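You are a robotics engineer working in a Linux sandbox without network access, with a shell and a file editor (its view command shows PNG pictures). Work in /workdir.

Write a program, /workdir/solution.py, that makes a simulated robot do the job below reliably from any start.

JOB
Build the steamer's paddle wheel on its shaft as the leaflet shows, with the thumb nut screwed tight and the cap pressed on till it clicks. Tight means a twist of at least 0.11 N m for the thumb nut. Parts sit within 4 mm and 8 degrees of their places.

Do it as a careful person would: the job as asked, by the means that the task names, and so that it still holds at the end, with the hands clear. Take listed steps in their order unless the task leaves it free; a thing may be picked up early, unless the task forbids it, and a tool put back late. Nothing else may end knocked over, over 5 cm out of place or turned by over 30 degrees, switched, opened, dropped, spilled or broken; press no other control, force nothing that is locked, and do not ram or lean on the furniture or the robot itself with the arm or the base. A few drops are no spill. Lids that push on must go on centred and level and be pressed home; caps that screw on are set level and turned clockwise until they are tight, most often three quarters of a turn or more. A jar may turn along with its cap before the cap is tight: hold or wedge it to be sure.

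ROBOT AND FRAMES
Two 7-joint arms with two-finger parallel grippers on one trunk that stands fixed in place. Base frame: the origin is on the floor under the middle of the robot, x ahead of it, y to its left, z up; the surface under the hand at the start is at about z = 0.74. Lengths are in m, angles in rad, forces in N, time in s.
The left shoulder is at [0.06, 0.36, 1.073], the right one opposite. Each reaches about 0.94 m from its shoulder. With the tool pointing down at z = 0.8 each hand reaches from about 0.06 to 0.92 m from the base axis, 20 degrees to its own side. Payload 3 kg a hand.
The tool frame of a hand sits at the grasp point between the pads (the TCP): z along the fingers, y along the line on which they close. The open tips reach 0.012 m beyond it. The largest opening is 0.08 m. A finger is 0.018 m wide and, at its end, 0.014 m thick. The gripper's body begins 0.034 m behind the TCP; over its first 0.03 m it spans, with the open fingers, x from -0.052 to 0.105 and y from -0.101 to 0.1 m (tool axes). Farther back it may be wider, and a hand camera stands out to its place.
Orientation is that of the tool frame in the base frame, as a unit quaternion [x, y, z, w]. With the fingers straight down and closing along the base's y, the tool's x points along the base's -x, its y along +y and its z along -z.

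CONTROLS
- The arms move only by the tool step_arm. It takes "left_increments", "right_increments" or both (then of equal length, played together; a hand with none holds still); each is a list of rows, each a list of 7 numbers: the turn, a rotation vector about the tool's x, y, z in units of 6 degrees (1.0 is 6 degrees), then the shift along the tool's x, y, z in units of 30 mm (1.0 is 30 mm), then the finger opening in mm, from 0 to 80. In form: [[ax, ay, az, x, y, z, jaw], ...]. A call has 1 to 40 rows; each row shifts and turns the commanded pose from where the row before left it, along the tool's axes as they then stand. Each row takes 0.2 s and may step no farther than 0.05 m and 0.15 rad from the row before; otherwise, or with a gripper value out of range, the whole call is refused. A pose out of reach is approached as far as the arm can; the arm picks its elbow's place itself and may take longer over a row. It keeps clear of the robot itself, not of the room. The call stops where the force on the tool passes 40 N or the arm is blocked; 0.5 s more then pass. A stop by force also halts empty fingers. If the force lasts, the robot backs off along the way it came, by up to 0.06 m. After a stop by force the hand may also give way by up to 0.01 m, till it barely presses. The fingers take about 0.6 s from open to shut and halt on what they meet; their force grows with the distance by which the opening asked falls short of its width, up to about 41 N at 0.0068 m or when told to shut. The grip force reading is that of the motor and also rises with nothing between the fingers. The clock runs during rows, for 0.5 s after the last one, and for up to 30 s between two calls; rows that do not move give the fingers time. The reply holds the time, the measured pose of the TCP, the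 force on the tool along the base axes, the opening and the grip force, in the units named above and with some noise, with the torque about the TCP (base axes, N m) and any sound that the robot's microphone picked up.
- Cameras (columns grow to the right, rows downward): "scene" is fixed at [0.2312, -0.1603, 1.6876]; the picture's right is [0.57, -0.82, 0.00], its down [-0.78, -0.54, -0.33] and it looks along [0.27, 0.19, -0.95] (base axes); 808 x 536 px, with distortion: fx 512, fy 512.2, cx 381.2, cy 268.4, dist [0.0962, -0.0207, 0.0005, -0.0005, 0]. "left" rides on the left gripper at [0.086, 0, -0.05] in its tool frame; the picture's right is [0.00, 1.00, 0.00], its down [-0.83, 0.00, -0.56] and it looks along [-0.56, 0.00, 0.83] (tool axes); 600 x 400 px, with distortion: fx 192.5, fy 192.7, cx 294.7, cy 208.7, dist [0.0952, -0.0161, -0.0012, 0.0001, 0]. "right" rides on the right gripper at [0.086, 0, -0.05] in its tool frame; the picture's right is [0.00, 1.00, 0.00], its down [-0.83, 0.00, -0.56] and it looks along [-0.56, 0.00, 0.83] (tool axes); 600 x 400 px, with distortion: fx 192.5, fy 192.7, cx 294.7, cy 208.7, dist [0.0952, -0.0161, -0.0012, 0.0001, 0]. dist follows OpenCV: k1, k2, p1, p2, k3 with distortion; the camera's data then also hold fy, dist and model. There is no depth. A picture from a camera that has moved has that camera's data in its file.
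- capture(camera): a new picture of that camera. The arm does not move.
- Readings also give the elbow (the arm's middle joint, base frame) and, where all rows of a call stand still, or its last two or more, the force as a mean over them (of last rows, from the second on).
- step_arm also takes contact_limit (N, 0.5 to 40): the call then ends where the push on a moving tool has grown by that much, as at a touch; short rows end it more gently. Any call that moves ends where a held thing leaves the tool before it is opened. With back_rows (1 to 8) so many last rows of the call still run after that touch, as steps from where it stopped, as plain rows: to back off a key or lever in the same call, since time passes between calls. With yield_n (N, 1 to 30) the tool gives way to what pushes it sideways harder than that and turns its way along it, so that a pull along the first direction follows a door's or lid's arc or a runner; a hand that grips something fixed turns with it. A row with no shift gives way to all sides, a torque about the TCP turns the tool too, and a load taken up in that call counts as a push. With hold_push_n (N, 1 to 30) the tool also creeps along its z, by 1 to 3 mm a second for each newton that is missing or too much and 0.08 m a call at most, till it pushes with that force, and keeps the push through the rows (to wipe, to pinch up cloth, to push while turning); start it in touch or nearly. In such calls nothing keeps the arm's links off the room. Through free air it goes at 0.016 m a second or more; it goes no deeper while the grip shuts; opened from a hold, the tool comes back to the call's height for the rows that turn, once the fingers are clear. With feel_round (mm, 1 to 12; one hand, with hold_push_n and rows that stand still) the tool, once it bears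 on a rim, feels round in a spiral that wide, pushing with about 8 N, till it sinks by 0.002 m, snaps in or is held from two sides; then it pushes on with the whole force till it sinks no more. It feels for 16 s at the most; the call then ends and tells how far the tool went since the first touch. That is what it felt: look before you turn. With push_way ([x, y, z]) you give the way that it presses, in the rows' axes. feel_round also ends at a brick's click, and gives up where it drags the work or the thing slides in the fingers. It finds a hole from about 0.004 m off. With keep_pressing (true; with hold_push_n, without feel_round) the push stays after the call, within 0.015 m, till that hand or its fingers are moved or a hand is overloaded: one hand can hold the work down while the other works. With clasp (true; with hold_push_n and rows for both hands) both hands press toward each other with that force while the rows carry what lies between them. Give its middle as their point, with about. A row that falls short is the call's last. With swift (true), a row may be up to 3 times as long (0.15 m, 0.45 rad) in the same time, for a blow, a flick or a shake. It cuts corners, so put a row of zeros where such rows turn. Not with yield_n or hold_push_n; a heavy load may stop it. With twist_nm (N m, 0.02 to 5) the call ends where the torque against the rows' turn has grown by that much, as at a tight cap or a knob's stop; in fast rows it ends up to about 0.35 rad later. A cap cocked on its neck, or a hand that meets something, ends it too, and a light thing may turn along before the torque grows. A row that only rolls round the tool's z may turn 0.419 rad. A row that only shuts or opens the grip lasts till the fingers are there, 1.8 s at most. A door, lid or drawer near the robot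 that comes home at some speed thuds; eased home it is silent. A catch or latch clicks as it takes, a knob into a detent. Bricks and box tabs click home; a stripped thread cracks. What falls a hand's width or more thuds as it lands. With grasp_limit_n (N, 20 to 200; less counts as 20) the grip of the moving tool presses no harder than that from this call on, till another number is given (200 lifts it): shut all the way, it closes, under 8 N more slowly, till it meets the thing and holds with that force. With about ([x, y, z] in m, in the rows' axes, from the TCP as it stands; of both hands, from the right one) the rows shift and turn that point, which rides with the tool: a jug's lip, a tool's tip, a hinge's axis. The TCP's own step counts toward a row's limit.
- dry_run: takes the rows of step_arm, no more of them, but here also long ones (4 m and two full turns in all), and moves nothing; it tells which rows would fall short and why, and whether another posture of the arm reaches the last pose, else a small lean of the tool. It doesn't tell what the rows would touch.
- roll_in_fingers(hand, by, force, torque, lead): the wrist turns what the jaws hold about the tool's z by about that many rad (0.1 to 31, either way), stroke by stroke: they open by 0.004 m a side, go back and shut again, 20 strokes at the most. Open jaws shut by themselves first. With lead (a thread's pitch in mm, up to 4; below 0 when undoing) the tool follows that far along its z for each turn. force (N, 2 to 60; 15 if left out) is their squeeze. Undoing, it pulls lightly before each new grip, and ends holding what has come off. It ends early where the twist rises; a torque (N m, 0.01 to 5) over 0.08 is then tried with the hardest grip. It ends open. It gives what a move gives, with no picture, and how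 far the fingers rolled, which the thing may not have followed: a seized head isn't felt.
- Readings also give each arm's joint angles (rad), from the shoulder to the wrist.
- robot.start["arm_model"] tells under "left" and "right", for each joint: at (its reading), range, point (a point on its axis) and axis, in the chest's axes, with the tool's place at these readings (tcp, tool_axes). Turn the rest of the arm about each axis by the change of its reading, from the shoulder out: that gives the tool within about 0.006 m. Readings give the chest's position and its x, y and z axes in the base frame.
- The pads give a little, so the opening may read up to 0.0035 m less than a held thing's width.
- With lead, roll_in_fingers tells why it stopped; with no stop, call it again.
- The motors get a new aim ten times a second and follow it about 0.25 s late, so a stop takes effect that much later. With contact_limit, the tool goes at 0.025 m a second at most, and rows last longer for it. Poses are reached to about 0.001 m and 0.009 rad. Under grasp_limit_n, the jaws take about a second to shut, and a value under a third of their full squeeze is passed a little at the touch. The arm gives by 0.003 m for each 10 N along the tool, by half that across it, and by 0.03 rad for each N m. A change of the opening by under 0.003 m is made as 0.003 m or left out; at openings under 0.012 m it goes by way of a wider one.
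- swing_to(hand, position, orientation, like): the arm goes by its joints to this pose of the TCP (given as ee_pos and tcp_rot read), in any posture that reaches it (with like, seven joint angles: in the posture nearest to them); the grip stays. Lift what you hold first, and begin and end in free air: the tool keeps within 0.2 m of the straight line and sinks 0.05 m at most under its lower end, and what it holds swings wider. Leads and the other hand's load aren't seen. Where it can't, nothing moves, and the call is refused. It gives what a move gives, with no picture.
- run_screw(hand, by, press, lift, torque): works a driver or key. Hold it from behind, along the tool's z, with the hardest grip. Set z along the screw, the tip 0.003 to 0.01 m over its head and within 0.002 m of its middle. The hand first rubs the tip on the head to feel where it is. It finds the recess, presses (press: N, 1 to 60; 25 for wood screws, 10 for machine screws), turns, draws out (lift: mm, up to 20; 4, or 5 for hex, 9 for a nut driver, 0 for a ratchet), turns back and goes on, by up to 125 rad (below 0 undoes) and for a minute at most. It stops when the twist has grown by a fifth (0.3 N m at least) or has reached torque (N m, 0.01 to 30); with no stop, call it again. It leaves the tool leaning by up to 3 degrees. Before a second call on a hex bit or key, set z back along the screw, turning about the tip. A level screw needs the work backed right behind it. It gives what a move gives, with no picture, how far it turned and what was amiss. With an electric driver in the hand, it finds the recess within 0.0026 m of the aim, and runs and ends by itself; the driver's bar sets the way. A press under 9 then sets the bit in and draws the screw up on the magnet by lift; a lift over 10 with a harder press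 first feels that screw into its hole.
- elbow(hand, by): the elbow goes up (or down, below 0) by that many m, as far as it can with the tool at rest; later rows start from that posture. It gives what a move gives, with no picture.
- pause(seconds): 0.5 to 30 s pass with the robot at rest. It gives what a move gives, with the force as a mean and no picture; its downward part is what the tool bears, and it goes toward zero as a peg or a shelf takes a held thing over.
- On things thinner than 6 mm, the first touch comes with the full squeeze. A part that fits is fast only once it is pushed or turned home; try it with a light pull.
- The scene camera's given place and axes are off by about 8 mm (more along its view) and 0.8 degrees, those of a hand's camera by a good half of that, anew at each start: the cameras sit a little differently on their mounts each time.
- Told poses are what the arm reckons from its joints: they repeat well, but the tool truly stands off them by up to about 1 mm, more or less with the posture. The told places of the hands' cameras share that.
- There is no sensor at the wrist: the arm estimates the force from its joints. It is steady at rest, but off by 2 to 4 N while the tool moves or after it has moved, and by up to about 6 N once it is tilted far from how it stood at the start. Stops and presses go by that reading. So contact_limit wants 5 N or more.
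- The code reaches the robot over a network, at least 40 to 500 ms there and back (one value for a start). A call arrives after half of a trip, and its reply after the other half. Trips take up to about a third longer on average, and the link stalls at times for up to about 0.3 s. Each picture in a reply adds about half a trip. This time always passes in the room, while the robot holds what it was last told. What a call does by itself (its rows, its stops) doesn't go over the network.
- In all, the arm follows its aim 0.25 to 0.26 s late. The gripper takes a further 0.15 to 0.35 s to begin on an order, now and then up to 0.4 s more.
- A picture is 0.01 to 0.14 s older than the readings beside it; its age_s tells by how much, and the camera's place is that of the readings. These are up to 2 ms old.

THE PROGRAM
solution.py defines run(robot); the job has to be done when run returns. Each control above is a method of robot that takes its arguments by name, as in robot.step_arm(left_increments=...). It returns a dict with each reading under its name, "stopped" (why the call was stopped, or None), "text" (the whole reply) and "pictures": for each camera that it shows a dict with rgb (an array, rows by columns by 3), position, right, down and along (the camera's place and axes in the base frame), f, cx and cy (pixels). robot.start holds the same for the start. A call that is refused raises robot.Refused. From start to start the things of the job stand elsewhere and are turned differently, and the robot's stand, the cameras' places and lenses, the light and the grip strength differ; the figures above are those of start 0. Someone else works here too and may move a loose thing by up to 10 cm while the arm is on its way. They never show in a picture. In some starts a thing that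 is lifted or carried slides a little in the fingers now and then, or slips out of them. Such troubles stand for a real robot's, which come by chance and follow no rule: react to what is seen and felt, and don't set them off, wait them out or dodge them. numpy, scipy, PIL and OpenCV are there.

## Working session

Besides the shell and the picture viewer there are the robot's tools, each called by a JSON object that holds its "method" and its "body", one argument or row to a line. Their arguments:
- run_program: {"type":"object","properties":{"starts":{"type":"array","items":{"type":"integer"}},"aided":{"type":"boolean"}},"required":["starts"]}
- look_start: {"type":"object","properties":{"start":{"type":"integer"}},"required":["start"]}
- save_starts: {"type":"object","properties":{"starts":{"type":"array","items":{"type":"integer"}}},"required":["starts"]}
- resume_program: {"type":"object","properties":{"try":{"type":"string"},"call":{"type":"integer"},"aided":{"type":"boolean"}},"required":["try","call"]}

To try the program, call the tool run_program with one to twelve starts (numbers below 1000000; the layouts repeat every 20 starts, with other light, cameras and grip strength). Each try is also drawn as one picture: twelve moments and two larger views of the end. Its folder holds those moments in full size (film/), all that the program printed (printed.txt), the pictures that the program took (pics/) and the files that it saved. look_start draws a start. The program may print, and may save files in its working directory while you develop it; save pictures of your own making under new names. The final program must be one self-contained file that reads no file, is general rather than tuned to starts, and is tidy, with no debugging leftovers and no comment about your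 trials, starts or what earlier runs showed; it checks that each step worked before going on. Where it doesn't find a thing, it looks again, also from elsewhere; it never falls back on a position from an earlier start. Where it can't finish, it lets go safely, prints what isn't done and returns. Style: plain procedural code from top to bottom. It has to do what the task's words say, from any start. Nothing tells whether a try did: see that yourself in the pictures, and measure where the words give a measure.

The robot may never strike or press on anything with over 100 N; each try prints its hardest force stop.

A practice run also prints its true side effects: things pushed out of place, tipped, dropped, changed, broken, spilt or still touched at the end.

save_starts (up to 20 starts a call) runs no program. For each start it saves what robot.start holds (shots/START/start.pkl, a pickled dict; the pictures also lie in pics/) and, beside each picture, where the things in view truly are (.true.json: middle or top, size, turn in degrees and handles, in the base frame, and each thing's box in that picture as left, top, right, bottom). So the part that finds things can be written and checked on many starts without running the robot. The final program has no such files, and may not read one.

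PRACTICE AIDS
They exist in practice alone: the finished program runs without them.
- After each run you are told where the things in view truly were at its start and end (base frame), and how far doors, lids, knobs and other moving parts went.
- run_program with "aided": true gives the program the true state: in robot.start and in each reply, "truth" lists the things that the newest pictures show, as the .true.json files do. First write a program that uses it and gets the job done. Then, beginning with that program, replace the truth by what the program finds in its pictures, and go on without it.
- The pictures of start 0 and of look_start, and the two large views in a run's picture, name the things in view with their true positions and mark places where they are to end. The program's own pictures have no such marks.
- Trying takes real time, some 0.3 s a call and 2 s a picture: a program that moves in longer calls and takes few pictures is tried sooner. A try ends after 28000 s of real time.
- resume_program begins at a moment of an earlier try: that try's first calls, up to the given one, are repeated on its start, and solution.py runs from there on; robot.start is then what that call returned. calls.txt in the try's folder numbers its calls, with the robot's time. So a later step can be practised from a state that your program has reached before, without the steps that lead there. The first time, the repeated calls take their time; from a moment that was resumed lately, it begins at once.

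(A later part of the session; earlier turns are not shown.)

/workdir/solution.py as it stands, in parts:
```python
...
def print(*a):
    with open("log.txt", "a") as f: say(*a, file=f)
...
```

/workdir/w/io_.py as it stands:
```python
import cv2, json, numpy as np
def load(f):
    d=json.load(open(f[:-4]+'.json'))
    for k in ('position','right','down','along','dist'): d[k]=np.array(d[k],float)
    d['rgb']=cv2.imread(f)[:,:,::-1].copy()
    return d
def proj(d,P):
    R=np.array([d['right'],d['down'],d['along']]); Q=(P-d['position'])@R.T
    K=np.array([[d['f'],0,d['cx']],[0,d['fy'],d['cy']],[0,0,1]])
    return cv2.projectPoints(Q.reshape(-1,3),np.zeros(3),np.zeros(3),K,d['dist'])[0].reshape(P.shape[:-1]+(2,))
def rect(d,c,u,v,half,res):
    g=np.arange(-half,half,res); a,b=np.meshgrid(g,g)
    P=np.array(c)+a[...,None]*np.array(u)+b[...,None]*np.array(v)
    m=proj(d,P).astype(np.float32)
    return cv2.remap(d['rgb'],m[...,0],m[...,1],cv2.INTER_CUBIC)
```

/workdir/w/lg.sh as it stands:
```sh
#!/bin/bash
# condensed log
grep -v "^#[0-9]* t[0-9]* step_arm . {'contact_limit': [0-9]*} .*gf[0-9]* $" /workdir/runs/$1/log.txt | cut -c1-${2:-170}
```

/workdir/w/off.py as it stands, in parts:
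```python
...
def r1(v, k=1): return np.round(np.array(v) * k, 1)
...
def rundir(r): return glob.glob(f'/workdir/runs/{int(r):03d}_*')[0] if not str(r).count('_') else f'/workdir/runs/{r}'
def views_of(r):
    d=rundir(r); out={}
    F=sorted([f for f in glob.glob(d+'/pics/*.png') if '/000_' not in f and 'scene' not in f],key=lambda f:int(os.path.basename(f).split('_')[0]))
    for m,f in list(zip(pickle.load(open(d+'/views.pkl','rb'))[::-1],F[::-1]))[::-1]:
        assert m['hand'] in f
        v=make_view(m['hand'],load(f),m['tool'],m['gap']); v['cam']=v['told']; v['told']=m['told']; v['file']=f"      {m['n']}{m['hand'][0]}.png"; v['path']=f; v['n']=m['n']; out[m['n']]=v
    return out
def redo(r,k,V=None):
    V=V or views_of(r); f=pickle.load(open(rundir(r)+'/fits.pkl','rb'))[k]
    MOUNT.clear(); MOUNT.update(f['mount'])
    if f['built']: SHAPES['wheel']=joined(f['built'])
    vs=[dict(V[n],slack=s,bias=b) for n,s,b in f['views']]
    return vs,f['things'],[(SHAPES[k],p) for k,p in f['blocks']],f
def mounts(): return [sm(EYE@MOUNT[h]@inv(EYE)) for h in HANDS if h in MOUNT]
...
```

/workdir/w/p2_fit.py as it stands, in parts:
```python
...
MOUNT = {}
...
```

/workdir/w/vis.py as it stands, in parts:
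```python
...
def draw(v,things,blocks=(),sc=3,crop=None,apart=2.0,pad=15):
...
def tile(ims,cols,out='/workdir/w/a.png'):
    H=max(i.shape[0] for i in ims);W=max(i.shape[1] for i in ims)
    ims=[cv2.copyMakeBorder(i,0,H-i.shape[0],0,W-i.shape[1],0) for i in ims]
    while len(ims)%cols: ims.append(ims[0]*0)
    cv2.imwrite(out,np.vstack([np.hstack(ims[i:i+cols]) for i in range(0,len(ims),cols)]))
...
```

{"method": "run_program", "body": {
  "starts": [412,413,414,415,416,417,418,419,420,422,424,425],
  "aided": true
}}

```text
start 412: the program ran to its end; ended at 931 s after 447 calls; force stops 0; side effects: none; picture: runs/031_start412/film.png
truly, at the start (base frame, m): wheel shaft stand middle [0.638, 0.055, 0.827], turned -90.0 degrees; wheel rim middle [0.432, 0.093, 0.758], turned -173.0 degrees; wheel rim middle [0.462, 0.27, 0.758], turned 163.0 degrees; spacer sleeve middle [0.655, -0.024, 0.773], turned -68.0 degrees; paddle board middle [0.435, -0.126, 0.787], turned -90.0 degrees; paddle board middle [0.495, -0.126, 0.787], turned -90.0 degrees; paddle board middle [0.555, -0.126, 0.787], turned -90.0 degrees; paddle board middle [0.615, -0.126, 0.787], turned -90.0 degrees; paddle board middle [0.435, -0.198, 0.787], turned -90.0 degrees; paddle board middle [0.495, -0.198, 0.787], turned -90.0 degrees; paddle board middle [0.555, -0.198, 0.787], turned -90.0 degrees; paddle board middle [0.615, -0.198, 0.787], turned -90.0 degrees; belt pulley middle [0.391, -0.024, 0.755], turned 18.0 degrees; thrust collar middle [0.4, -0.127, 0.754], turned 49.0 degrees; thumb nut middle [0.655, 0.141, 0.756], turned -77.0 degrees; shaft cap middle [0.547, -0.037, 0.757], turned -142.0 degrees
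truly, at the end (base frame, m): wheel shaft stand middle [0.637, 0.056, 0.827], turned 119.0 degrees; wheel rim middle [0.637, 0.056, 0.784], turned 29.0 degrees; wheel rim middle [0.637, 0.056, 0.85], turned 119.0 degrees; spacer sleeve middle [0.638, 0.056, 0.817], turned 122.0 degrees; paddle board middle [0.661, 0.014, 0.811], turned -61.0 degrees; paddle board middle [0.624, 0.01, 0.811], turned -106.0 degrees; paddle board middle [0.679, 0.079, 0.811], turned 29.0 degrees; paddle board middle [0.591, 0.069, 0.811], turned 164.0 degrees; paddle board middle [0.596, 0.033, 0.811], turned -151.0 degrees; paddle board middle [0.683, 0.043, 0.811], turned -16.0 degrees; paddle board middle [0.651, 0.102, 0.811], turned 74.0 degrees; paddle board middle [0.614, 0.098, 0.811], turned 119.0 degrees; belt pulley middle [0.637, 0.056, 0.865], turned 29.0 degrees; thrust collar middle [0.637, 0.056, 0.876], turned 138.0 degrees; thumb nut middle [0.637, 0.056, 0.889], turned -168.0 degrees; shaft cap middle [0.637, 0.056, 0.905], turned 8.0 degrees
left [] t931

start 413: the program ran to its end; ended at 944 s after 417 calls; force stops 0; side effects: none; picture: runs/031_start413/film.png
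truly, at the start (base frame, m): wheel shaft stand middle [0.647, -0.004, 0.827], turned -87.0 degrees; wheel rim middle [0.553, 0.219, 0.758], turned -87.0 degrees; wheel rim middle [0.728, 0.211, 0.758], turned -169.0 degrees; spacer sleeve middle [0.721, 0.024, 0.773], turned 107.0 degrees; paddle board middle [0.561, -0.199, 0.787], turned -87.0 degrees; paddle board middle [0.621, -0.196, 0.787], turned -87.0 degrees; paddle board middle [0.681, -0.193, 0.787], turned -87.0 degrees; paddle board middle [0.741, -0.19, 0.787], turned -87.0 degrees; paddle board middle [0.565, -0.271, 0.787], turned -87.0 degrees; paddle board middle [0.625, -0.268, 0.787], turned -87.0 degrees; paddle board middle [0.685, -0.265, 0.787], turned -87.0 degrees; paddle board middle [0.744, -0.262, 0.787], turned -87.0 degrees; belt pulley middle [0.51, -0.036, 0.755], turned -75.0 degrees; thrust collar middle [0.75, 0.073, 0.754], turned -116.0 degrees; thumb nut middle [0.725, -0.066, 0.756], turned -172.0 degrees; shaft cap middle [0.514, -0.18, 0.757], turned 86.0 degrees
truly, at the end (base frame, m): wheel shaft stand middle [0.648, -0.005, 0.827], turned 119.0 degrees; wheel rim middle [0.648, -0.005, 0.85], turned -150.0 degrees; wheel rim middle [0.648, -0.005, 0.784], turned 30.0 degrees; spacer sleeve middle [0.648, -0.005, 0.817], turned 58.0 degrees; paddle board middle [0.606, -0.029, 0.811], turned -150.0 degrees; paddle board middle [0.694, -0.018, 0.811], turned -15.0 degrees; paddle board middle [0.66, 0.041, 0.811], turned 75.0 degrees; paddle board middle [0.636, -0.052, 0.811], turned -105.0 degrees; paddle board middle [0.672, -0.047, 0.811], turned -60.0 degrees; paddle board middle [0.689, 0.019, 0.811], turned 30.0 degrees; paddle board middle [0.624, 0.036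, 0.811], turned 120.0 degrees; paddle board middle [0.602, 0.007, 0.811], turned 165.0 degrees; belt pulley middle [0.648, -0.005, 0.865], turned -61.0 degrees; thrust collar middle [0.648, -0.006, 0.876], turned 154.0 degrees; thumb nut middle [0.648, -0.005, 0.889], turned 83.0 degrees; shaft cap middle [0.648, -0.005, 0.905], turned 161.0 degrees
left [] t944

start 414: the program ran to its end; ended at 718 s after 407 calls; force stops 0; side effects: pw collar is still touched; picture: runs/031_start414/film.png
truly, at the start (base frame, m): wheel shaft stand middle [0.579, 0.117, 0.827], turned 172.0 degrees; wheel rim middle [0.519, 0.29, 0.758], turned -93.0 degrees; wheel rim middle [0.663, 0.276, 0.758], turned -83.0 degrees; spacer sleeve middle [0.671, 0.074, 0.773], turned 78.0 degrees; paddle board middle [0.488, -0.127, 0.787], turned -93.0 degrees; paddle board middle [0.548, -0.13, 0.787], turned -93.0 degrees; paddle board middle [0.608, -0.132, 0.787], turned -93.0 degrees; paddle board middle [0.668, -0.135, 0.787], turned -93.0 degrees; paddle board middle [0.485, -0.199, 0.787], turned -93.0 degrees; paddle board middle [0.545, -0.202, 0.787], turned -93.0 degrees; paddle board middle [0.605, -0.204, 0.787], turned -93.0 degrees; paddle board middle [0.665, -0.207, 0.787], turned -93.0 degrees; belt pulley middle [0.456, 0.087, 0.755], turned -109.0 degrees; thrust collar middle [0.571, -0.016, 0.754], turned 98.0 degrees; thumb nut middle [0.477, 0.173, 0.756], turned 6.0 degrees; shaft cap middle [0.446, -0.144, 0.757], turned 18.0 degrees
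truly, at the end (base frame, m): wheel shaft stand middle [0.579, 0.118, 0.827], turned -7.0 degrees; wheel rim middle [0.579, 0.118, 0.85], turned -97.0 degrees; wheel rim middle [0.579, 0.118, 0.784], turned 84.0 degrees; spacer sleeve middle [0.579, 0.117, 0.817], turned -108.0 degrees; paddle board middle [0.542, 0.088, 0.811], turned -141.0 degrees; paddle board middle [0.609, 0.08, 0.811], turned -51.0 degrees; paddle board middle [0.627, 0.112, 0.811], turned -7.0 degrees; paddle board middle [0.549, 0.155, 0.811], turned 128.0 degrees; paddle board middle [0.532, 0.123, 0.811], turned 175.0 degrees; paddle board middle [0.574, 0.07, 0.811], turned -97.0 degrees; paddle board middle [0.617, 0.147, 0.811], turned 39.0 degrees; paddle board middle [0.585, 0.165, 0.811], turned 83.0 degrees; belt pulley middle [0.579, 0.118, 0.865], turned 173.0 degrees; thrust collar middle [0.525, 0.229, 1.044], turned 59.0 degrees; thumb nut middle [0.477, 0.173, 0.756], turned 6.0 degrees; shaft cap middle [0.442, -0.139, 0.757], turned 14.0 degrees
#325 Setback: the collar has left the fingers.
#387 Setback: it found no way there; nothing moved.
#391 Setback: it found no way there; nothing moved.
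#394 Setback: it found no way there; nothing moved.
#397 Setback: it found no way there; nothing moved.
#400 Setback: it found no way there; nothing moved.
#403 Setback: it found no way there; nothing moved.
left ['collar', 'nut', 'cap'] t716

start 415: the program ran to its end; ended at 879 s after 379 calls; force stops 0; side effects: none; picture: runs/031_start415/film.png
truly, at the start (base frame, m): wheel shaft stand middle [0.602, 0.049, 0.827], turned 95.0 degrees; wheel rim middle [0.499, 0.307, 0.758], turned -91.0 degrees; wheel rim middle [0.667, 0.32, 0.758], turned -21.0 degrees; spacer sleeve middle [0.708, 0.114, 0.773], turned -9.0 degrees; paddle board middle [0.481, -0.111, 0.787], turned -91.0 degrees; paddle board middle [0.541, -0.112, 0.787], turned -91.0 degrees; paddle board middle [0.601, -0.113, 0.787], turned -91.0 degrees; paddle board middle [0.661, -0.114, 0.787], turned -91.0 degrees; paddle board middle [0.48, -0.183, 0.787], turned -91.0 degrees; paddle board middle [0.54, -0.184, 0.787], turned -91.0 degrees; paddle board middle [0.6, -0.185, 0.787], turned -91.0 degrees; paddle board middle [0.66, -0.186, 0.787], turned -91.0 degrees; belt pulley middle [0.448, 0.128, 0.755], turned 40.0 degrees; thrust collar middle [0.472, 0.061, 0.754], turned -171.0 degrees; thumb nut middle [0.506, 0.14, 0.756], turned 98.0 degrees; shaft cap middle [0.7, -0.132, 0.757], turned 44.0 degrees
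truly, at the end (base frame, m): wheel shaft stand middle [0.603, 0.049, 0.827], turned -18.0 degrees; wheel rim middle [0.603, 0.049, 0.784], turned 164.0 degrees; wheel rim middle [0.603, 0.049, 0.85], turned -106.0 degrees; spacer sleeve middle [0.603, 0.049, 0.817], turned -109.0 degrees; paddle board middle [0.649, 0.035, 0.811], turned -17.0 degrees; paddle board middle [0.589, 0.003, 0.811], turned -106.0 degrees; paddle board middle [0.645, 0.071, 0.811], turned 28.0 degrees; paddle board middle [0.616, 0.094, 0.811], turned 73.0 degrees; paddle board middle [0.626, 0.006, 0.811], turned -61.0 degrees; paddle board middle [0.557, 0.062, 0.811], turned 163.0 degrees; paddle board middle [0.58, 0.091, 0.811], turned 118.0 degrees; paddle board middle [0.561, 0.026, 0.811], turned -152.0 degrees; belt pulley middle [0.603, 0.049, 0.865], turned -18.0 degrees; thrust collar middle [0.603, 0.049, 0.876], turned 113.0 degrees; thumb nut middle [0.603, 0.049, 0.889], turned 51.0 degrees; shaft cap middle [0.603, 0.049, 0.905], turned 118.0 degrees
left [] t879

start 416: the program ran to its end; ended at 1143 s after 456 calls; force stops 0; side effects: none; picture: runs/031_start416/film.png
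truly, at the start (base frame, m): wheel shaft stand middle [0.67, 0.075, 0.827], turned -91.0 degrees; wheel rim middle [0.589, 0.304, 0.758], turned -91.0 degrees; wheel rim middle [0.733, 0.294, 0.758], turned -81.0 degrees; spacer sleeve middle [0.595, 0.094, 0.773], turned -113.0 degrees; paddle board middle [0.573, -0.114, 0.787], turned -91.0 degrees; paddle board middle [0.633, -0.115, 0.787], turned -91.0 degrees; paddle board middle [0.693, -0.115, 0.787], turned -91.0 degrees; paddle board middle [0.753, -0.116, 0.787], turned -91.0 degrees; paddle board middle [0.572, -0.186, 0.787], turned -91.0 degrees; paddle board middle [0.632, -0.187, 0.787], turned -91.0 degrees; paddle board middle [0.692, -0.187, 0.787], turned -91.0 degrees; paddle board middle [0.752, -0.188, 0.787], turned -91.0 degrees; belt pulley middle [0.569, 0.166, 0.755], turned -11.0 degrees; thrust collar middle [0.794, 0.003, 0.754], turned -11.0 degrees; thumb nut middle [0.703, -0.004, 0.756], turned -150.0 degrees; shaft cap middle [0.795, -0.064, 0.757], turned -101.0 degrees
truly, at the end (base frame, m): wheel shaft stand middle [0.669, 0.075, 0.827], turned 81.0 degrees; wheel rim middle [0.67, 0.075, 0.85], turned -98.0 degrees; wheel rim middle [0.67, 0.075, 0.784], turned 82.0 degrees; spacer sleeve middle [0.669, 0.075, 0.817], turned -4.0 degrees; paddle board middle [0.622, 0.081, 0.811], turned 172.0 degrees; paddle board middle [0.631, 0.046, 0.811], turned -143.0 degrees; paddle board middle [0.717, 0.068, 0.811], turned -8.0 degrees; paddle board middle [0.641, 0.113, 0.811], turned 127.0 degrees; paddle board middle [0.663, 0.027, 0.811], turned -98.0 degrees; paddle board middle [0.698, 0.036, 0.811], turned -53.0 degrees; paddle board middle [0.676, 0.122, 0.811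], turned 82.0 degrees; paddle board middle [0.708, 0.104, 0.811], turned 37.0 degrees; belt pulley middle [0.67, 0.075, 0.865], turned -9.0 degrees; thrust collar middle [0.67, 0.075, 0.876], turned -31.0 degrees; thumb nut middle [0.669, 0.075, 0.889], turned 172.0 degrees; shaft cap middle [0.669, 0.075, 0.905], turned -35.0 degrees
#335 Setback: the collar is not where it was.
left [] t1143

start 417: the program ran to its end; ended at 729 s after 224 calls; force stops 0; side effects: none; picture: runs/031_start417/film.png
truly, at the start (base frame, m): wheel shaft stand middle [0.528, -0.017, 0.827], turned 171.0 degrees; wheel rim middle [0.441, 0.241, 0.758], turned -90.0 degrees; wheel rim middle [0.585, 0.233, 0.758], turned -80.0 degrees; spacer sleeve middle [0.652, 0.129, 0.773], turned -18.0 degrees; paddle board middle [0.428, -0.176, 0.787], turned -90.0 degrees; paddle board middle [0.488, -0.177, 0.787], turned -90.0 degrees; paddle board middle [0.548, -0.177, 0.787], turned -90.0 degrees; paddle board middle [0.608, -0.177, 0.787], turned -90.0 degrees; paddle board middle [0.427, -0.248, 0.787], turned -90.0 degrees; paddle board middle [0.487, -0.249, 0.787], turned -90.0 degrees; paddle board middle [0.547, -0.249, 0.787], turned -90.0 degrees; paddle board middle [0.607, -0.249, 0.787], turned -90.0 degrees; belt pulley middle [0.429, -0.06, 0.755], turned 34.0 degrees; thrust collar middle [0.618, 0.06, 0.754], turned 172.0 degrees; thumb nut middle [0.645, -0.064, 0.756], turned 171.0 degrees; shaft cap middle [0.653, 0.019, 0.757], turned -100.0 degrees
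truly, at the end (base frame, m): wheel shaft stand middle [0.528, -0.017, 0.827], turned 171.0 degrees; wheel rim middle [0.441, 0.241, 0.758], turned -90.0 degrees; wheel rim middle [0.617, 0.244, 0.758], turned -82.0 degrees; spacer sleeve middle [0.652, 0.129, 0.773], turned -18.0 degrees; paddle board middle [0.428, -0.176, 0.787], turned -90.0 degrees; paddle board middle [0.488, -0.177, 0.787], turned -90.0 degrees; paddle board middle [0.548, -0.177, 0.787], turned -90.0 degrees; paddle board middle [0.608, -0.177, 0.787], turned -90.0 degrees; paddle board middle [0.427, -0.248, 0.787], turned -90.0 degrees; paddle board middle [0.487, -0.249, 0.787], turned -90.0 degrees; paddle board middle [0.547, -0.249, 0.787], turned -90.0 degrees; paddle board middle [0.607, -0.249, 0.787], turned -90.0 degrees; belt pulley middle [0.429, -0.06, 0.755], turned 34.0 degrees; thrust collar middle [0.618, 0.06, 0.754], turned 172.0 degrees; thumb nut middle [0.645, -0.064, 0.756], turned 171.0 degrees; shaft cap middle [0.653, 0.019, 0.757], turned -100.0 degrees
#80 Setback: the rim does not go on.
left ['rim', 'sleeve', 'paddle', 'paddle', 'paddle', 'paddle', 'paddle', 'paddle', 'paddle', 'paddle', 'top rim', 'pulley', 'collar', 'nut', 'cap'] t729

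start 418: the program ran to its end; ended at 855 s after 417 calls; force stops 0; side effects: none; picture: runs/031_start418/film.png
truly, at the start (base frame, m): wheel shaft stand middle [0.655, -0.096, 0.827], turned 27.0 degrees; wheel rim middle [0.534, 0.179, 0.758], turned -84.0 degrees; wheel rim middle [0.679, 0.186, 0.758], turned -74.0 degrees; spacer sleeve middle [0.537, -0.028, 0.773], turned -177.0 degrees; paddle board middle [0.565, -0.238, 0.787], turned -84.0 degrees; paddle board middle [0.625, -0.232, 0.787], turned -84.0 degrees; paddle board middle [0.684, -0.226, 0.787], turned -84.0 degrees; paddle board middle [0.744, -0.22, 0.787], turned -84.0 degrees; paddle board middle [0.572, -0.31, 0.787], turned -84.0 degrees; paddle board middle [0.632, -0.303, 0.787], turned -84.0 degrees; paddle board middle [0.692, -0.297, 0.787], turned -84.0 degrees; paddle board middle [0.751, -0.291, 0.787], turned -84.0 degrees; belt pulley middle [0.752, 0.062, 0.755], turned 66.0 degrees; thrust collar middle [0.688, 0.021, 0.754], turned 118.0 degrees; thumb nut middle [0.519, -0.08, 0.756], turned 177.0 degrees; shaft cap middle [0.596, -0.19, 0.757], turned -179.0 degrees
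truly, at the end (base frame, m): wheel shaft stand middle [0.654, -0.095, 0.827], turned -78.0 degrees; wheel rim middle [0.654, -0.095, 0.85], turned -77.0 degrees; wheel rim middle [0.654, -0.095, 0.784], turned -167.0 degrees; spacer sleeve middle [0.654, -0.095, 0.817], turned 76.0 degrees; paddle board middle [0.695, -0.12, 0.811], turned -32.0 degrees; paddle board middle [0.643, -0.048, 0.811], turned 104.0 degrees; paddle board middle [0.607, -0.106, 0.811], turned -167.0 degrees; paddle board middle [0.701, -0.084, 0.811], turned 13.0 degrees; paddle board middle [0.665, -0.142, 0.811], turned -77.0 degrees; paddle board middle [0.679, -0.054, 0.811], turned 58.0 degrees; paddle board middle [0.613, -0.07, 0.811], turned 148.0 degrees; paddle board middle [0.629, -0.136, 0.811], turned -122.0 degrees; belt pulley middle [0.654, -0.095, 0.865], turned 11.0 degrees; thrust collar middle [0.654, -0.095, 0.876], turned 131.0 degrees; thumb nut middle [0.654, -0.095, 0.889], turned 100.0 degrees; shaft cap middle [0.654, -0.095, 0.905], turned 164.0 degrees
left [] t855

start 419: the program ran to its end; ended at 912 s after 429 calls; force stops 0; side effects: none; picture: runs/031_start419/film.png
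truly, at the start (base frame, m): wheel shaft stand middle [0.619, 0.115, 0.827], turned -21.0 degrees; wheel rim middle [0.514, 0.347, 0.758], turned -91.0 degrees; wheel rim middle [0.658, 0.335, 0.758], turned -81.0 degrees; spacer sleeve middle [0.644, 0.23, 0.773], turned 148.0 degrees; paddle board middle [0.492, -0.071, 0.787], turned -91.0 degrees; paddle board middle [0.551, -0.072, 0.787], turned -91.0 degrees; paddle board middle [0.611, -0.074, 0.787], turned -91.0 degrees; paddle board middle [0.671, -0.075, 0.787], turned -91.0 degrees; paddle board middle [0.49, -0.143, 0.787], turned -91.0 degrees; paddle board middle [0.55, -0.144, 0.787], turned -91.0 degrees; paddle board middle [0.61, -0.146, 0.787], turned -91.0 degrees; paddle board middle [0.67, -0.147, 0.787], turned -91.0 degrees; belt pulley middle [0.494, 0.15, 0.755], turned -175.0 degrees; thrust collar middle [0.709, 0.182, 0.754], turned 63.0 degrees; thumb nut middle [0.573, 0.025, 0.756], turned 156.0 degrees; shaft cap middle [0.486, 0.036, 0.757], turned -125.0 degrees
truly, at the end (base frame, m): wheel shaft stand middle [0.619, 0.116, 0.827], turned 148.0 degrees; wheel rim middle [0.619, 0.116, 0.85], turned -120.0 degrees; wheel rim middle [0.619, 0.116, 0.784], turned -30.0 degrees; spacer sleeve middle [0.618, 0.116, 0.817], turned -49.0 degrees; paddle board middle [0.577, 0.14, 0.811], turned 150.0 degrees; paddle board middle [0.631, 0.07, 0.811], turned -75.0 degrees; paddle board middle [0.66, 0.092, 0.811], turned -30.0 degrees; paddle board middle [0.606, 0.162, 0.811], turned 105.0 degrees; paddle board middle [0.572, 0.104, 0.811], turned -165.0 degrees; paddle board middle [0.595, 0.074, 0.811], turned -120.0 degrees; paddle board middle [0.665, 0.128, 0.811], turned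 15.0 degrees; paddle board middle [0.643, 0.157, 0.811], turned 60.0 degrees; belt pulley middle [0.619, 0.116, 0.865], turned 148.0 degrees; thrust collar middle [0.619, 0.116, 0.876], turned -13.0 degrees; thumb nut middle [0.619, 0.116, 0.889], turned 18.0 degrees; shaft cap middle [0.619, 0.116, 0.905], turned 145.0 degrees
left [] t912

start 420: the program ran to its end; ended at 844 s after 396 calls; force stops 0; side effects: none; picture: runs/031_start420/film.png
truly, at the start (base frame, m): wheel shaft stand middle [0.503, 0.006, 0.827], turned -45.0 degrees; wheel rim middle [0.465, 0.251, 0.758], turned -93.0 degrees; wheel rim middle [0.608, 0.236, 0.758], turned -83.0 degrees; spacer sleeve middle [0.514, 0.104, 0.773], turned 153.0 degrees; paddle board middle [0.432, -0.166, 0.787], turned -93.0 degrees; paddle board middle [0.492, -0.169, 0.787], turned -93.0 degrees; paddle board middle [0.552, -0.172, 0.787], turned -93.0 degrees; paddle board middle [0.612, -0.175, 0.787], turned -93.0 degrees; paddle board middle [0.429, -0.238, 0.787], turned -93.0 degrees; paddle board middle [0.489, -0.241, 0.787], turned -93.0 degrees; paddle board middle [0.549, -0.244, 0.787], turned -93.0 degrees; paddle board middle [0.609, -0.247, 0.787], turned -93.0 degrees; belt pulley middle [0.652, 0.052, 0.755], turned 120.0 degrees; thrust collar middle [0.398, 0.072, 0.754], turned -35.0 degrees; thumb nut middle [0.614, -0.131, 0.756], turned -5.0 degrees; shaft cap middle [0.582, 0.128, 0.757], turned -81.0 degrees
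truly, at the end (base frame, m): wheel shaft stand middle [0.518, 0.005, 0.827], turned -153.0 degrees; wheel rim middle [0.518, 0.006, 0.784], turned 119.0 degrees; wheel rim middle [0.518, 0.005, 0.85], turned -152.0 degrees; spacer sleeve middle [0.519, 0.006, 0.817], turned -121.0 degrees; paddle board middle [0.56, 0.028, 0.811], turned 28.0 degrees; paddle board middle [0.495, 0.048, 0.811], turned 119.0 degrees; paddle board middle [0.472, 0.019, 0.811], turned 163.0 degrees; paddle board middle [0.504, -0.041, 0.811], turned -106.0 degrees; paddle board middle [0.564, -0.008, 0.811], turned -17.0 degrees; paddle board middle [0.532, 0.052, 0.811], turned 74.0 degrees; paddle board middle [0.541, -0.037, 0.811], turned -61.0 degrees; paddle board middle [0.476, -0.017, 0.811], turned -152.0 degrees; belt pulley middle [0.518, 0.005, 0.865], turned 118.0 degrees; thrust collar middle [0.518, 0.005, 0.876], turned -111.0 degrees; thumb nut middle [0.518, 0.005, 0.889], turned -22.0 degrees; shaft cap middle [0.518, 0.005, 0.905], turned 142.0 degrees
left [] t843

start 422: the program ran to its end; ended at 1091 s after 515 calls; force stops 0; side effects: none; picture: runs/031_start422/film.png
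truly, at the start (base frame, m): wheel shaft stand middle [0.455, -0.045, 0.827], turned -118.0 degrees; wheel rim middle [0.379, 0.13, 0.758], turned 30.0 degrees; wheel rim middle [0.569, 0.177, 0.758], turned -86.0 degrees; spacer sleeve middle [0.379, -0.166, 0.773], turned -144.0 degrees; paddle board middle [0.37, -0.214, 0.787], turned -96.0 degrees; paddle board middle [0.43, -0.22, 0.787], turned -96.0 degrees; paddle board middle [0.49, -0.227, 0.787], turned -96.0 degrees; paddle board middle [0.549, -0.233, 0.787], turned -96.0 degrees; paddle board middle [0.363, -0.286, 0.787], turned -96.0 degrees; paddle board middle [0.422, -0.292, 0.787], turned -96.0 degrees; paddle board middle [0.482, -0.298, 0.787], turned -96.0 degrees; paddle board middle [0.542, -0.305, 0.787], turned -96.0 degrees; belt pulley middle [0.345, -0.105, 0.755], turned -10.0 degrees; thrust collar middle [0.547, -0.144, 0.754], turned -123.0 degrees; thumb nut middle [0.608, -0.043, 0.756], turned -174.0 degrees; shaft cap middle [0.426, -0.165, 0.757], turned 136.0 degrees
truly, at the end (base frame, m): wheel shaft stand middle [0.46, -0.032, 0.827], turned 127.0 degrees; wheel rim middle [0.46, -0.032, 0.784], turned -144.0 degrees; wheel rim middle [0.46, -0.032, 0.85], turned -144.0 degrees; spacer sleeve middle [0.46, -0.032, 0.817], turned 105.0 degrees; paddle board middle [0.508, -0.039, 0.811], turned 172.0 degrees; paddle board middle [0.467, 0.015, 0.811], turned 81.0 degrees; paddle board middle [0.489, -0.071, 0.811], turned -54.0 degrees; paddle board middle [0.453, -0.079, 0.811], turned -99.0 degrees; paddle board middle [0.499, -0.003, 0.811], turned -142.0 degrees; paddle board middle [0.432, 0.007, 0.811], turned 126.0 degrees; paddle board middle [0.413, -0.025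, 0.811], turned 171.0 degrees; paddle board middle [0.421, -0.061, 0.811], turned -144.0 degrees; belt pulley middle [0.46, -0.032, 0.865], turned -144.0 degrees; thrust collar middle [0.46, -0.032, 0.876], turned -12.0 degrees; thumb nut middle [0.46, -0.032, 0.889], turned 102.0 degrees; shaft cap middle [0.46, -0.032, 0.905], turned 142.0 degrees
#214 Setback: the right hand cannot reach [ 0.363 -0.286  0.943].
left [] t1091

start 424: the program ran to its end; ended at 1062 s after 445 calls; force stops 0; side effects: none; picture: runs/031_start424/film.png
truly, at the start (base frame, m): wheel shaft stand middle [0.743, -0.043, 0.827], turned 11.0 degrees; wheel rim middle [0.553, 0.188, 0.758], turned -91.0 degrees; wheel rim middle [0.735, 0.171, 0.758], turned 86.0 degrees; spacer sleeve middle [0.542, -0.133, 0.773], turned -124.0 degrees; paddle board middle [0.534, -0.23, 0.787], turned -91.0 degrees; paddle board middle [0.594, -0.231, 0.787], turned -91.0 degrees; paddle board middle [0.654, -0.232, 0.787], turned -91.0 degrees; paddle board middle [0.714, -0.233, 0.787], turned -91.0 degrees; paddle board middle [0.533, -0.302, 0.787], turned -91.0 degrees; paddle board middle [0.593, -0.303, 0.787], turned -91.0 degrees; paddle board middle [0.653, -0.304, 0.787], turned -91.0 degrees; paddle board middle [0.713, -0.305, 0.787], turned -91.0 degrees; belt pulley middle [0.503, 0.063, 0.755], turned -132.0 degrees; thrust collar middle [0.641, 0.043, 0.754], turned 148.0 degrees; thumb nut middle [0.593, 0.029, 0.756], turned -74.0 degrees; shaft cap middle [0.751, -0.267, 0.757], turned -20.0 degrees
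truly, at the end (base frame, m): wheel shaft stand middle [0.747, -0.041, 0.827], turned -138.0 degrees; wheel rim middle [0.747, -0.041, 0.85], turned -138.0 degrees; wheel rim middle [0.747, -0.041, 0.784], turned -48.0 degrees; spacer sleeve middle [0.747, -0.041, 0.817], turned 90.0 degrees; paddle board middle [0.699, -0.039, 0.811], turned 177.0 degrees; paddle board middle [0.779, -0.077, 0.811], turned -48.0 degrees; paddle board middle [0.795, -0.044, 0.811], turned -3.0 degrees; paddle board middle [0.715, -0.006, 0.811], turned 132.0 degrees; paddle board middle [0.711, -0.073, 0.811], turned -138.0 degrees; paddle board middle [0.744, -0.089, 0.811], turned -93.0 degrees; paddle board middle [0.783, -0.009, 0.811], turned 42.0 degrees; paddle board middle [0.75, 0.006, 0.811], turned 87.0 degrees; belt pulley middle [0.747, -0.041, 0.865], turned -138.0 degrees; thrust collar middle [0.747, -0.041, 0.876], turned -157.0 degrees; thumb nut middle [0.747, -0.041, 0.889], turned -122.0 degrees; shaft cap middle [0.747, -0.041, 0.905], turned 52.0 degrees
left [] t1062

start 425: the program ran to its end; ended at 799 s after 397 calls; force stops 0; side effects: none; picture: runs/031_start425/film.png
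truly, at the start (base frame, m): wheel shaft stand middle [0.612, 0.141, 0.827], turned 5.0 degrees; wheel rim middle [0.416, 0.377, 0.758], turned 138.0 degrees; wheel rim middle [0.625, 0.312, 0.758], turned 8.0 degrees; spacer sleeve middle [0.401, 0.169, 0.773], turned 71.0 degrees; paddle board middle [0.435, -0.026, 0.787], turned -90.0 degrees; paddle board middle [0.495, -0.026, 0.787], turned -90.0 degrees; paddle board middle [0.555, -0.026, 0.787], turned -90.0 degrees; paddle board middle [0.615, -0.026, 0.787], turned -90.0 degrees; paddle board middle [0.435, -0.098, 0.787], turned -90.0 degrees; paddle board middle [0.495, -0.098, 0.787], turned -90.0 degrees; paddle board middle [0.555, -0.098, 0.787], turned -90.0 degrees; paddle board middle [0.615, -0.098, 0.787], turned -90.0 degrees; belt pulley middle [0.395, 0.05, 0.755], turned 145.0 degrees; thrust collar middle [0.404, 0.211, 0.754], turned -118.0 degrees; thumb nut middle [0.662, -0.012, 0.756], turned -77.0 degrees; shaft cap middle [0.441, 0.147, 0.757], turned -50.0 degrees
truly, at the end (base frame, m): wheel shaft stand middle [0.59, 0.163, 0.827], turned -143.0 degrees; wheel rim middle [0.59, 0.163, 0.85], turned 128.0 degrees; wheel rim middle [0.59, 0.163, 0.784], turned -142.0 degrees; spacer sleeve middle [0.59, 0.162, 0.817], turned -58.0 degrees; paddle board middle [0.62, 0.125, 0.811], turned -52.0 degrees; paddle board middle [0.585, 0.115, 0.811], turned -97.0 degrees; paddle board middle [0.638, 0.157, 0.811], turned -7.0 degrees; paddle board middle [0.628, 0.193, 0.811], turned 38.0 degrees; paddle board middle [0.553, 0.133, 0.811], turned -142.0 degrees; paddle board middle [0.543, 0.169, 0.811], turned 173.0 degrees; paddle board middle [0.561, 0.201, 0.811], turned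 128.0 degrees; paddle board middle [0.596, 0.211, 0.811], turned 83.0 degrees; belt pulley middle [0.59, 0.163, 0.865], turned 127.0 degrees; thrust collar middle [0.591, 0.163, 0.876], turned -153.0 degrees; thumb nut middle [0.59, 0.163, 0.889], turned -6.0 degrees; shaft cap middle [0.59, 0.163, 0.905], turned -3.0 degrees
left [] t799
```

```bash
cd /workdir/w; ./lg.sh 031_start414 150 | sed -n '/grasp collar/,$p' | head -40; echo; ./lg.sh 031_start417 150 | grep -v "^#" | awk 'NR<9 || /hunted|Stopped|set down|lost/'; echo; ./lg.sh 031_start422 | grep -B3 -A4 "^Setback"
```

```text
  grasp collar right 0.7 False 22 [571.6 -14.9 763.    0.   -0.   90. ]
#324 t542 swing_to r {} p[581.8  98.2 949.3] F[-0.5  0.  -0.6] Tz-0.08 gap0.0 gf23 stopped (right hand): the held thing left the tool; the commanded p
Setback: the collar has left the fingers.
== saved sb325 at call 325 t543
  TRUTH #329 collar at [ 400. -153.  751.] off [ 400. -153.  746.] tilt 90
  TRUTH #329 cap at [ 442. -139.  757.] off [-4.6  4.7  0.5] tilt 0
  lost ['collar', 'cap']
  hunted collar [ 398.1 -151.9  759. ] [ 400.2 -153.3  754.1] 88.5 [89.9 87.8] truth off [-0.2  0.3 -3.1] tilt 90
  hunted cap [ 440.1 -138.4  759. ] [ 442.4 -138.9  758.8] 0.6 [116.   96.4] truth off [-0.4 -0.1 -1.8] tilt 0
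  grasp collar right 23.2 True 22 [ 404.2 -153.7  767.5   12.9   -0.7  173.2]
  set down collar -79.7 -45.0 -9.4
  refused [ 0.5 -0.2  0.   2.6  0.1  0.9 -2.6] [ 1.1  0.8  0.   1.4 -1.   0.8 -1.4] 2
  refused [ 0.8  0.2  0.   1.9 -0.4  1.  -2.1] [ 1.1  0.8  0.   1.4 -1.   0.8 -1.4] 1
  refused [ 0.9  0.4  0.   1.6 -0.7  1.  -1.8] [ 1.1  0.8  0.   1.4 -1.   0.8 -1.4] 0
Setback: it found no way there; nothing moved.
== saved sb387 at call 387 t704
  set down collar -79.7 -45.0 -9.4
  refused [ 0.9  0.4  0.   1.6 -0.7  1.  -1.8] [ 1.1  0.8  0.   1.4 -1.   0.8 -1.4] 2
  refused [ 1.   0.5  0.   1.5 -0.8  1.  -1.7] [ 1.1  0.8  0.   1.4 -1.   0.8 -1.4] 1
  refused [ 1.   0.5  0.   1.5 -0.8  1.  -1.7] [ 1.1  0.6  0.   1.4 -0.8  1.  -1.6] 0
Setback: it found no way there; nothing moved.
== saved sb391 at call 391 t707
  set down collar -79.7 -45.0 -9.4
  refused [ 1.   0.5  0.   1.5 -0.8  1.  -1.7] [ 1.1  0.8  0.   1.4 -1.   0.8 -1.4] 2
  refused [ 1.   0.5  0.   1.5 -0.8  1.  -1.7] [ 1.1  0.6  0.   1.4 -0.8  1.  -1.6] 1
  refused [ 1.   0.5  0.   1.5 -0.8  1.  -1.7] [ 1.   0.6  0.   1.5 -0.8  1.  -1.7] 0
Setback: it found no way there; nothing moved.
== saved sb394 at call 394 t707
  set down collar -79.7 -45.0 -9.4
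  refused [ 1.   0.5  0.   1.5 -0.8  1.  -1.7] [ 1.1  0.8  0.   1.4 -1.   0.8 -1.4] 2
  refused [ 1.   0.5  0.   1.5 -0.8  1.  -1.7] [ 1.1  0.6  0.   1.4 -0.8  1.  -1.6] 1
  refused [ 1.   0.5  0.   1.5 -0.8  1.  -1.7] [ 1.   0.6  0.   1.5 -0.8  1.  -1.7] 0
Setback: it found no way there; nothing moved.
== saved sb397 at call 397 t707
  set down collar -79.7 -45.0 -9.4
  refused [ 1.   0.5  0.   1.5 -0.8  1.  -1.7] [ 1.1  0.8  0.   1.4 -1.   0.8 -1.4] 2
  refused [ 1.   0.5  0.   1.5 -0.8  1.  -1.7] [ 1.1  0.6  0.   1.4 -0.8  1.  -1.6] 1
  refused [ 1.   0.5  0.   1.5 -0.8  1.  -1.7] [ 1.   0.6  0.   1.5 -0.8  1.  -1.7] 0
Setback: it found no way there; nothing moved.
== saved sb400 at call 400 t707

  grasp rim left 0.1 False 25 [584.5 232.9 769.    0.   -0.  -57.7]
  slide 2.0 1.5 2
  lowered rim 159.6 of 105.0 nudge 0.0 0
  TRUTH #46 rim held at [524. -18. 943.] off [-0.8 -0.7 -4.4] tilt 0
  slide 2.0 1.5 2
  lowered rim 159.5 of 105.0 nudge 0.0 0
  slide 2.0 1.5 2
  lowered rim 159.1 of 105.0 nudge 0.7 0
  set down rim 0.2 0.2 -13.5
  lost ['rim']
  hunted rim [618.7 244.2 759. ] [612.9 244.2 765.4] 0.5 [35.9 52.9] truth off [ 4.1 -0.2 -7.4] tilt 0
  hunted rim [614.2 244.7 763.9] [614.4 241.9 753.9] 176.5 [37.8 47.4] truth off [2.6 2.1 4.1] tilt 0
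  hunted rim [614.7 243.8 763.7] [614.5 246.8 765.2] 2.8 [33.8 47.1] truth off [ 2.5 -2.8 -7.2] tilt 0
  hunted rim [614.3 242.4 765.4] [620.4 245.4 764.1] 1.1 [34.9 52.7] truth off [-3.4 -1.4 -6.1] tilt 0
  hunted rim [613.7 244.7 765.3] [615.3 242.2 754. ] 176.0 [35.2 45.4] truth off [1.7 1.8 4. ] tilt 0
  hunted rim [614.5 243.3 764.5] [621.1 245.9 761.2] 1.1 [39.2 51.9] truth off [-4.1 -1.9 -3.2] tilt 0
  hunted rim [614.5 243.1 765. ] [613.2 243.9 753.6] 179.5 [36.6 50.5] truth off [3.8 0.1 4.4] tilt 0
  hunted rim [613.9 244.  764.4] [614.7 241.8 754.1] 176.1 [31.7 43. ] truth off [2.3 2.2 3.9] tilt 0
  hunted rim [614.1 242.4 765.2] [620.9 246.2 762.1] 0.8 [40.1 51.1] truth off [-3.9 -2.2 -4.1] tilt 0
  hunted rim [620.5 245.7 763.2] [619.9 247.1 762.5] 1.2 [39.4 49. ] truth off [-2.9 -3.1 -4.5] tilt 0
Stopped: the rim is nowhere to be seen.

== saved 8 at call 201 t328
  grasp paddle right 2.1 False 5 [ 362.7 -285.9  814.9   13.2  -14.6   83.2]
  move wheel right [0. 0. 0.] -90.0
Setback: the right hand cannot reach [ 0.363 -0.286  0.943].
== saved sb214 at call 214 t348
  lost ['paddle']
  TRUTH #239 paddle at [ 363. -286.  787.] off [ -7.2 -71.7   0.3] tilt 0
  hunted paddle [ 362.5 -285.9  787.8] [ 363.3 -286.   788.4] 0.5 [86.2 87.4] truth off [-0.3 -0.  -1.4] tilt 0
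```

```bash
cd /workdir/w; cat > t70.py <<'EOF'
from off import *
for d in sorted(glob.glob('../runs/0[23][178]_*')):
    if not os.path.exists(d+'/state_end.pkl'): continue
    arm,mount,world,*_=pickle.load(open(d+'/state_end.pkl','rb')); MOUNT.update(mount)
    F=pickle.load(open(d+'/fits.pkl','rb')); f=[f for f in F if len(f['things'])==3][-1]
    print(d[-3:],*[r1(m).tolist() for m in mounts()],[round(float(t['match']),2) for t in f['things']])
EOF
python3 t70.py; cat > t71.py <<'EOF'
from off import *
r=sys.argv[1]; V=views_of(r); F=pickle.load(open(rundir(r)+'/fits.pkl','rb'))
k=[k for k,f in enumerate(F) if len(f['things'])==3][-1]
vs,th,bl,f=redo(r,k,V)
tile([draw(v,th,bl,1.2,crop=(0,0,600,400)) for v in vs if v['hand']==sys.argv[2]],2)
EOF
python3 t71.py 031_start417 left
```

```text
400 [-1.4, 2.9, 1.5, -0.1, -0.0, -0.2] [-3.4, 0.5, -1.6, -0.1, -0.1, -0.0] [0.89, 0.9, 0.93]
401 [-8.6, 1.0, 3.0, -0.1, 0.3, -0.5] [2.4, 4.2, -8.7, -0.4, 0.2, 0.1] [0.87, 0.93, 0.96]
402 [2.6, 3.9, -9.9, -0.1, 0.5, -0.1] [6.6, 0.6, -9.5, -0.1, -0.1, 0.0] [0.89, 0.92, 0.94]
403 [-0.1, 4.6, -4.4, -0.3, -0.3, -0.1] [-1.5, -0.9, 6.4, -0.0, 0.3, -0.3] [0.84, 0.94, 0.94]
404 [3.9, -5.2, -6.8, -0.6, 0.4, 0.4] [0.7, -1.3, -2.2, -0.1, 0.5, -0.2] [0.78, 0.63, 0.71]
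405 [-4.7, 2.9, 9.5, -0.4, -0.3, -0.1] [1.9, -2.2, -3.9, 0.1, 0.3, 0.2] [0.88, 0.92, 0.96]
406 [1.6, 3.0, -1.0, 0.0, -0.3, -0.2] [-0.7, -1.9, -2.6, -0.2, 0.1, 0.2] [0.9, 0.96, 0.96]
407 [-1.1, -0.4, -6.9, 0.0, 0.6, -0.0] [-5.8, -2.6, -3.1, -0.3, 0.2, -0.2] [0.88, 0.96, 0.97]
408 [0.9, 3.2, -3.5, 0.3, -0.6, 0.0] [-2.1, -3.3, -2.3, 0.6, 0.3, -0.1] [0.86, 0.9, 0.96]
409 [-2.6, -1.8, 7.4, -0.3, -0.1, -0.2] [-1.1, -0.2, -3.0, -0.3, -0.1, 0.2] [0.84, 0.95, 0.94]
410 [-2.9, 2.1, 2.0, -0.7, 0.3, 0.1] [3.4, 3.6, -3.5, 0.0, 0.0, 0.2] [0.89, 0.97, 0.97]
411 [1.2, 2.6, -6.2, -0.2, 0.2, -0.2] [9.7, 4.7, -8.3, 0.0, 0.1, 0.2] [0.88, 0.94, 0.97]
401 [-8.5, 1.0, 3.0, -0.0, 0.3, -0.5] [2.3, 4.2, -8.7, -0.4, 0.2, 0.2] [0.87, 0.95, 0.96]
403 [-0.1, 4.6, -4.4, -0.3, -0.2, -0.1] [-1.5, -0.9, 6.4, -0.0, 0.3, -0.3] [0.83, 0.94, 0.94]
412 [-2.8, -3.6, -0.5, -0.3, 0.1, 0.2] [-2.4, 0.1, -6.3, -0.1, -0.4, -0.1] [0.84, 0.93, 0.94]
413 [-2.4, 2.9, -6.8, -0.2, 0.1, -0.1] [-3.9, 3.0, -2.0, -0.2, 0.0, 0.2] [0.87, 0.94, 0.98]
414 [-4.1, 1.1, 2.9, -0.3, 0.2, 0.5] [-1.3, -0.5, -1.6, -0.3, 0.2, -0.3] [0.87, 0.96, 0.95]
415 [-2.7, -1.7, 2.6, -0.6, 0.2, 0.2] [-1.3, 3.6, 0.4, -0.2, -0.3, -0.1] [0.74, 0.73, 0.93]
416 [5.8, -3.7, -5.7, -0.2, -0.0, -0.0] [-5.6, 2.0, 8.2, -0.1, 0.3, 0.0] [0.91, 0.95, 0.97]
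417 [-6.6, -2.9, 3.7, -0.3, -0.1, -0.8] [-0.4, 0.9, -6.6, 0.0, -0.3, -0.0] [0.79, 0.69, 0.61]
418 [2.7, 1.2, -6.8, 0.4, 0.4, -0.4] [2.7, -0.3, -3.6, 0.2, 0.1, -0.1] [0.85, 0.96, 0.96]
419 [-4.3, 1.1, 8.0, -0.3, 0.4, -0.1] [-4.0, 0.5, -1.4, -0.4, -0.1, 0.0] [0.9, 0.94, 0.93]
420 [2.3, 1.9, -10.1, 0.1, -0.2, -0.1] [-3.0, -1.9, 4.7, 0.7, 0.2, -0.1] [0.86, 0.94, 0.94]
422 [-3.9, 3.6, 5.2, -0.3, 0.0, -0.2] [3.3, 3.1, -0.2, 0.1, 0.3, 0.1] [0.88, 0.93, 0.97]
424 [-11.4, 5.9, 10.6, 0.0, 0.6, -0.0] [-0.6, -0.0, -4.3, 0.2, -0.3, -0.0] [0.87, 0.95, 0.91]
425 [1.9, 1.7, -4.6, -0.0, 0.5, -0.0] [-2.2, 2.7, -2.7, -0.2, -0.3, 0.1] [0.89, 0.96, 0.96]
```

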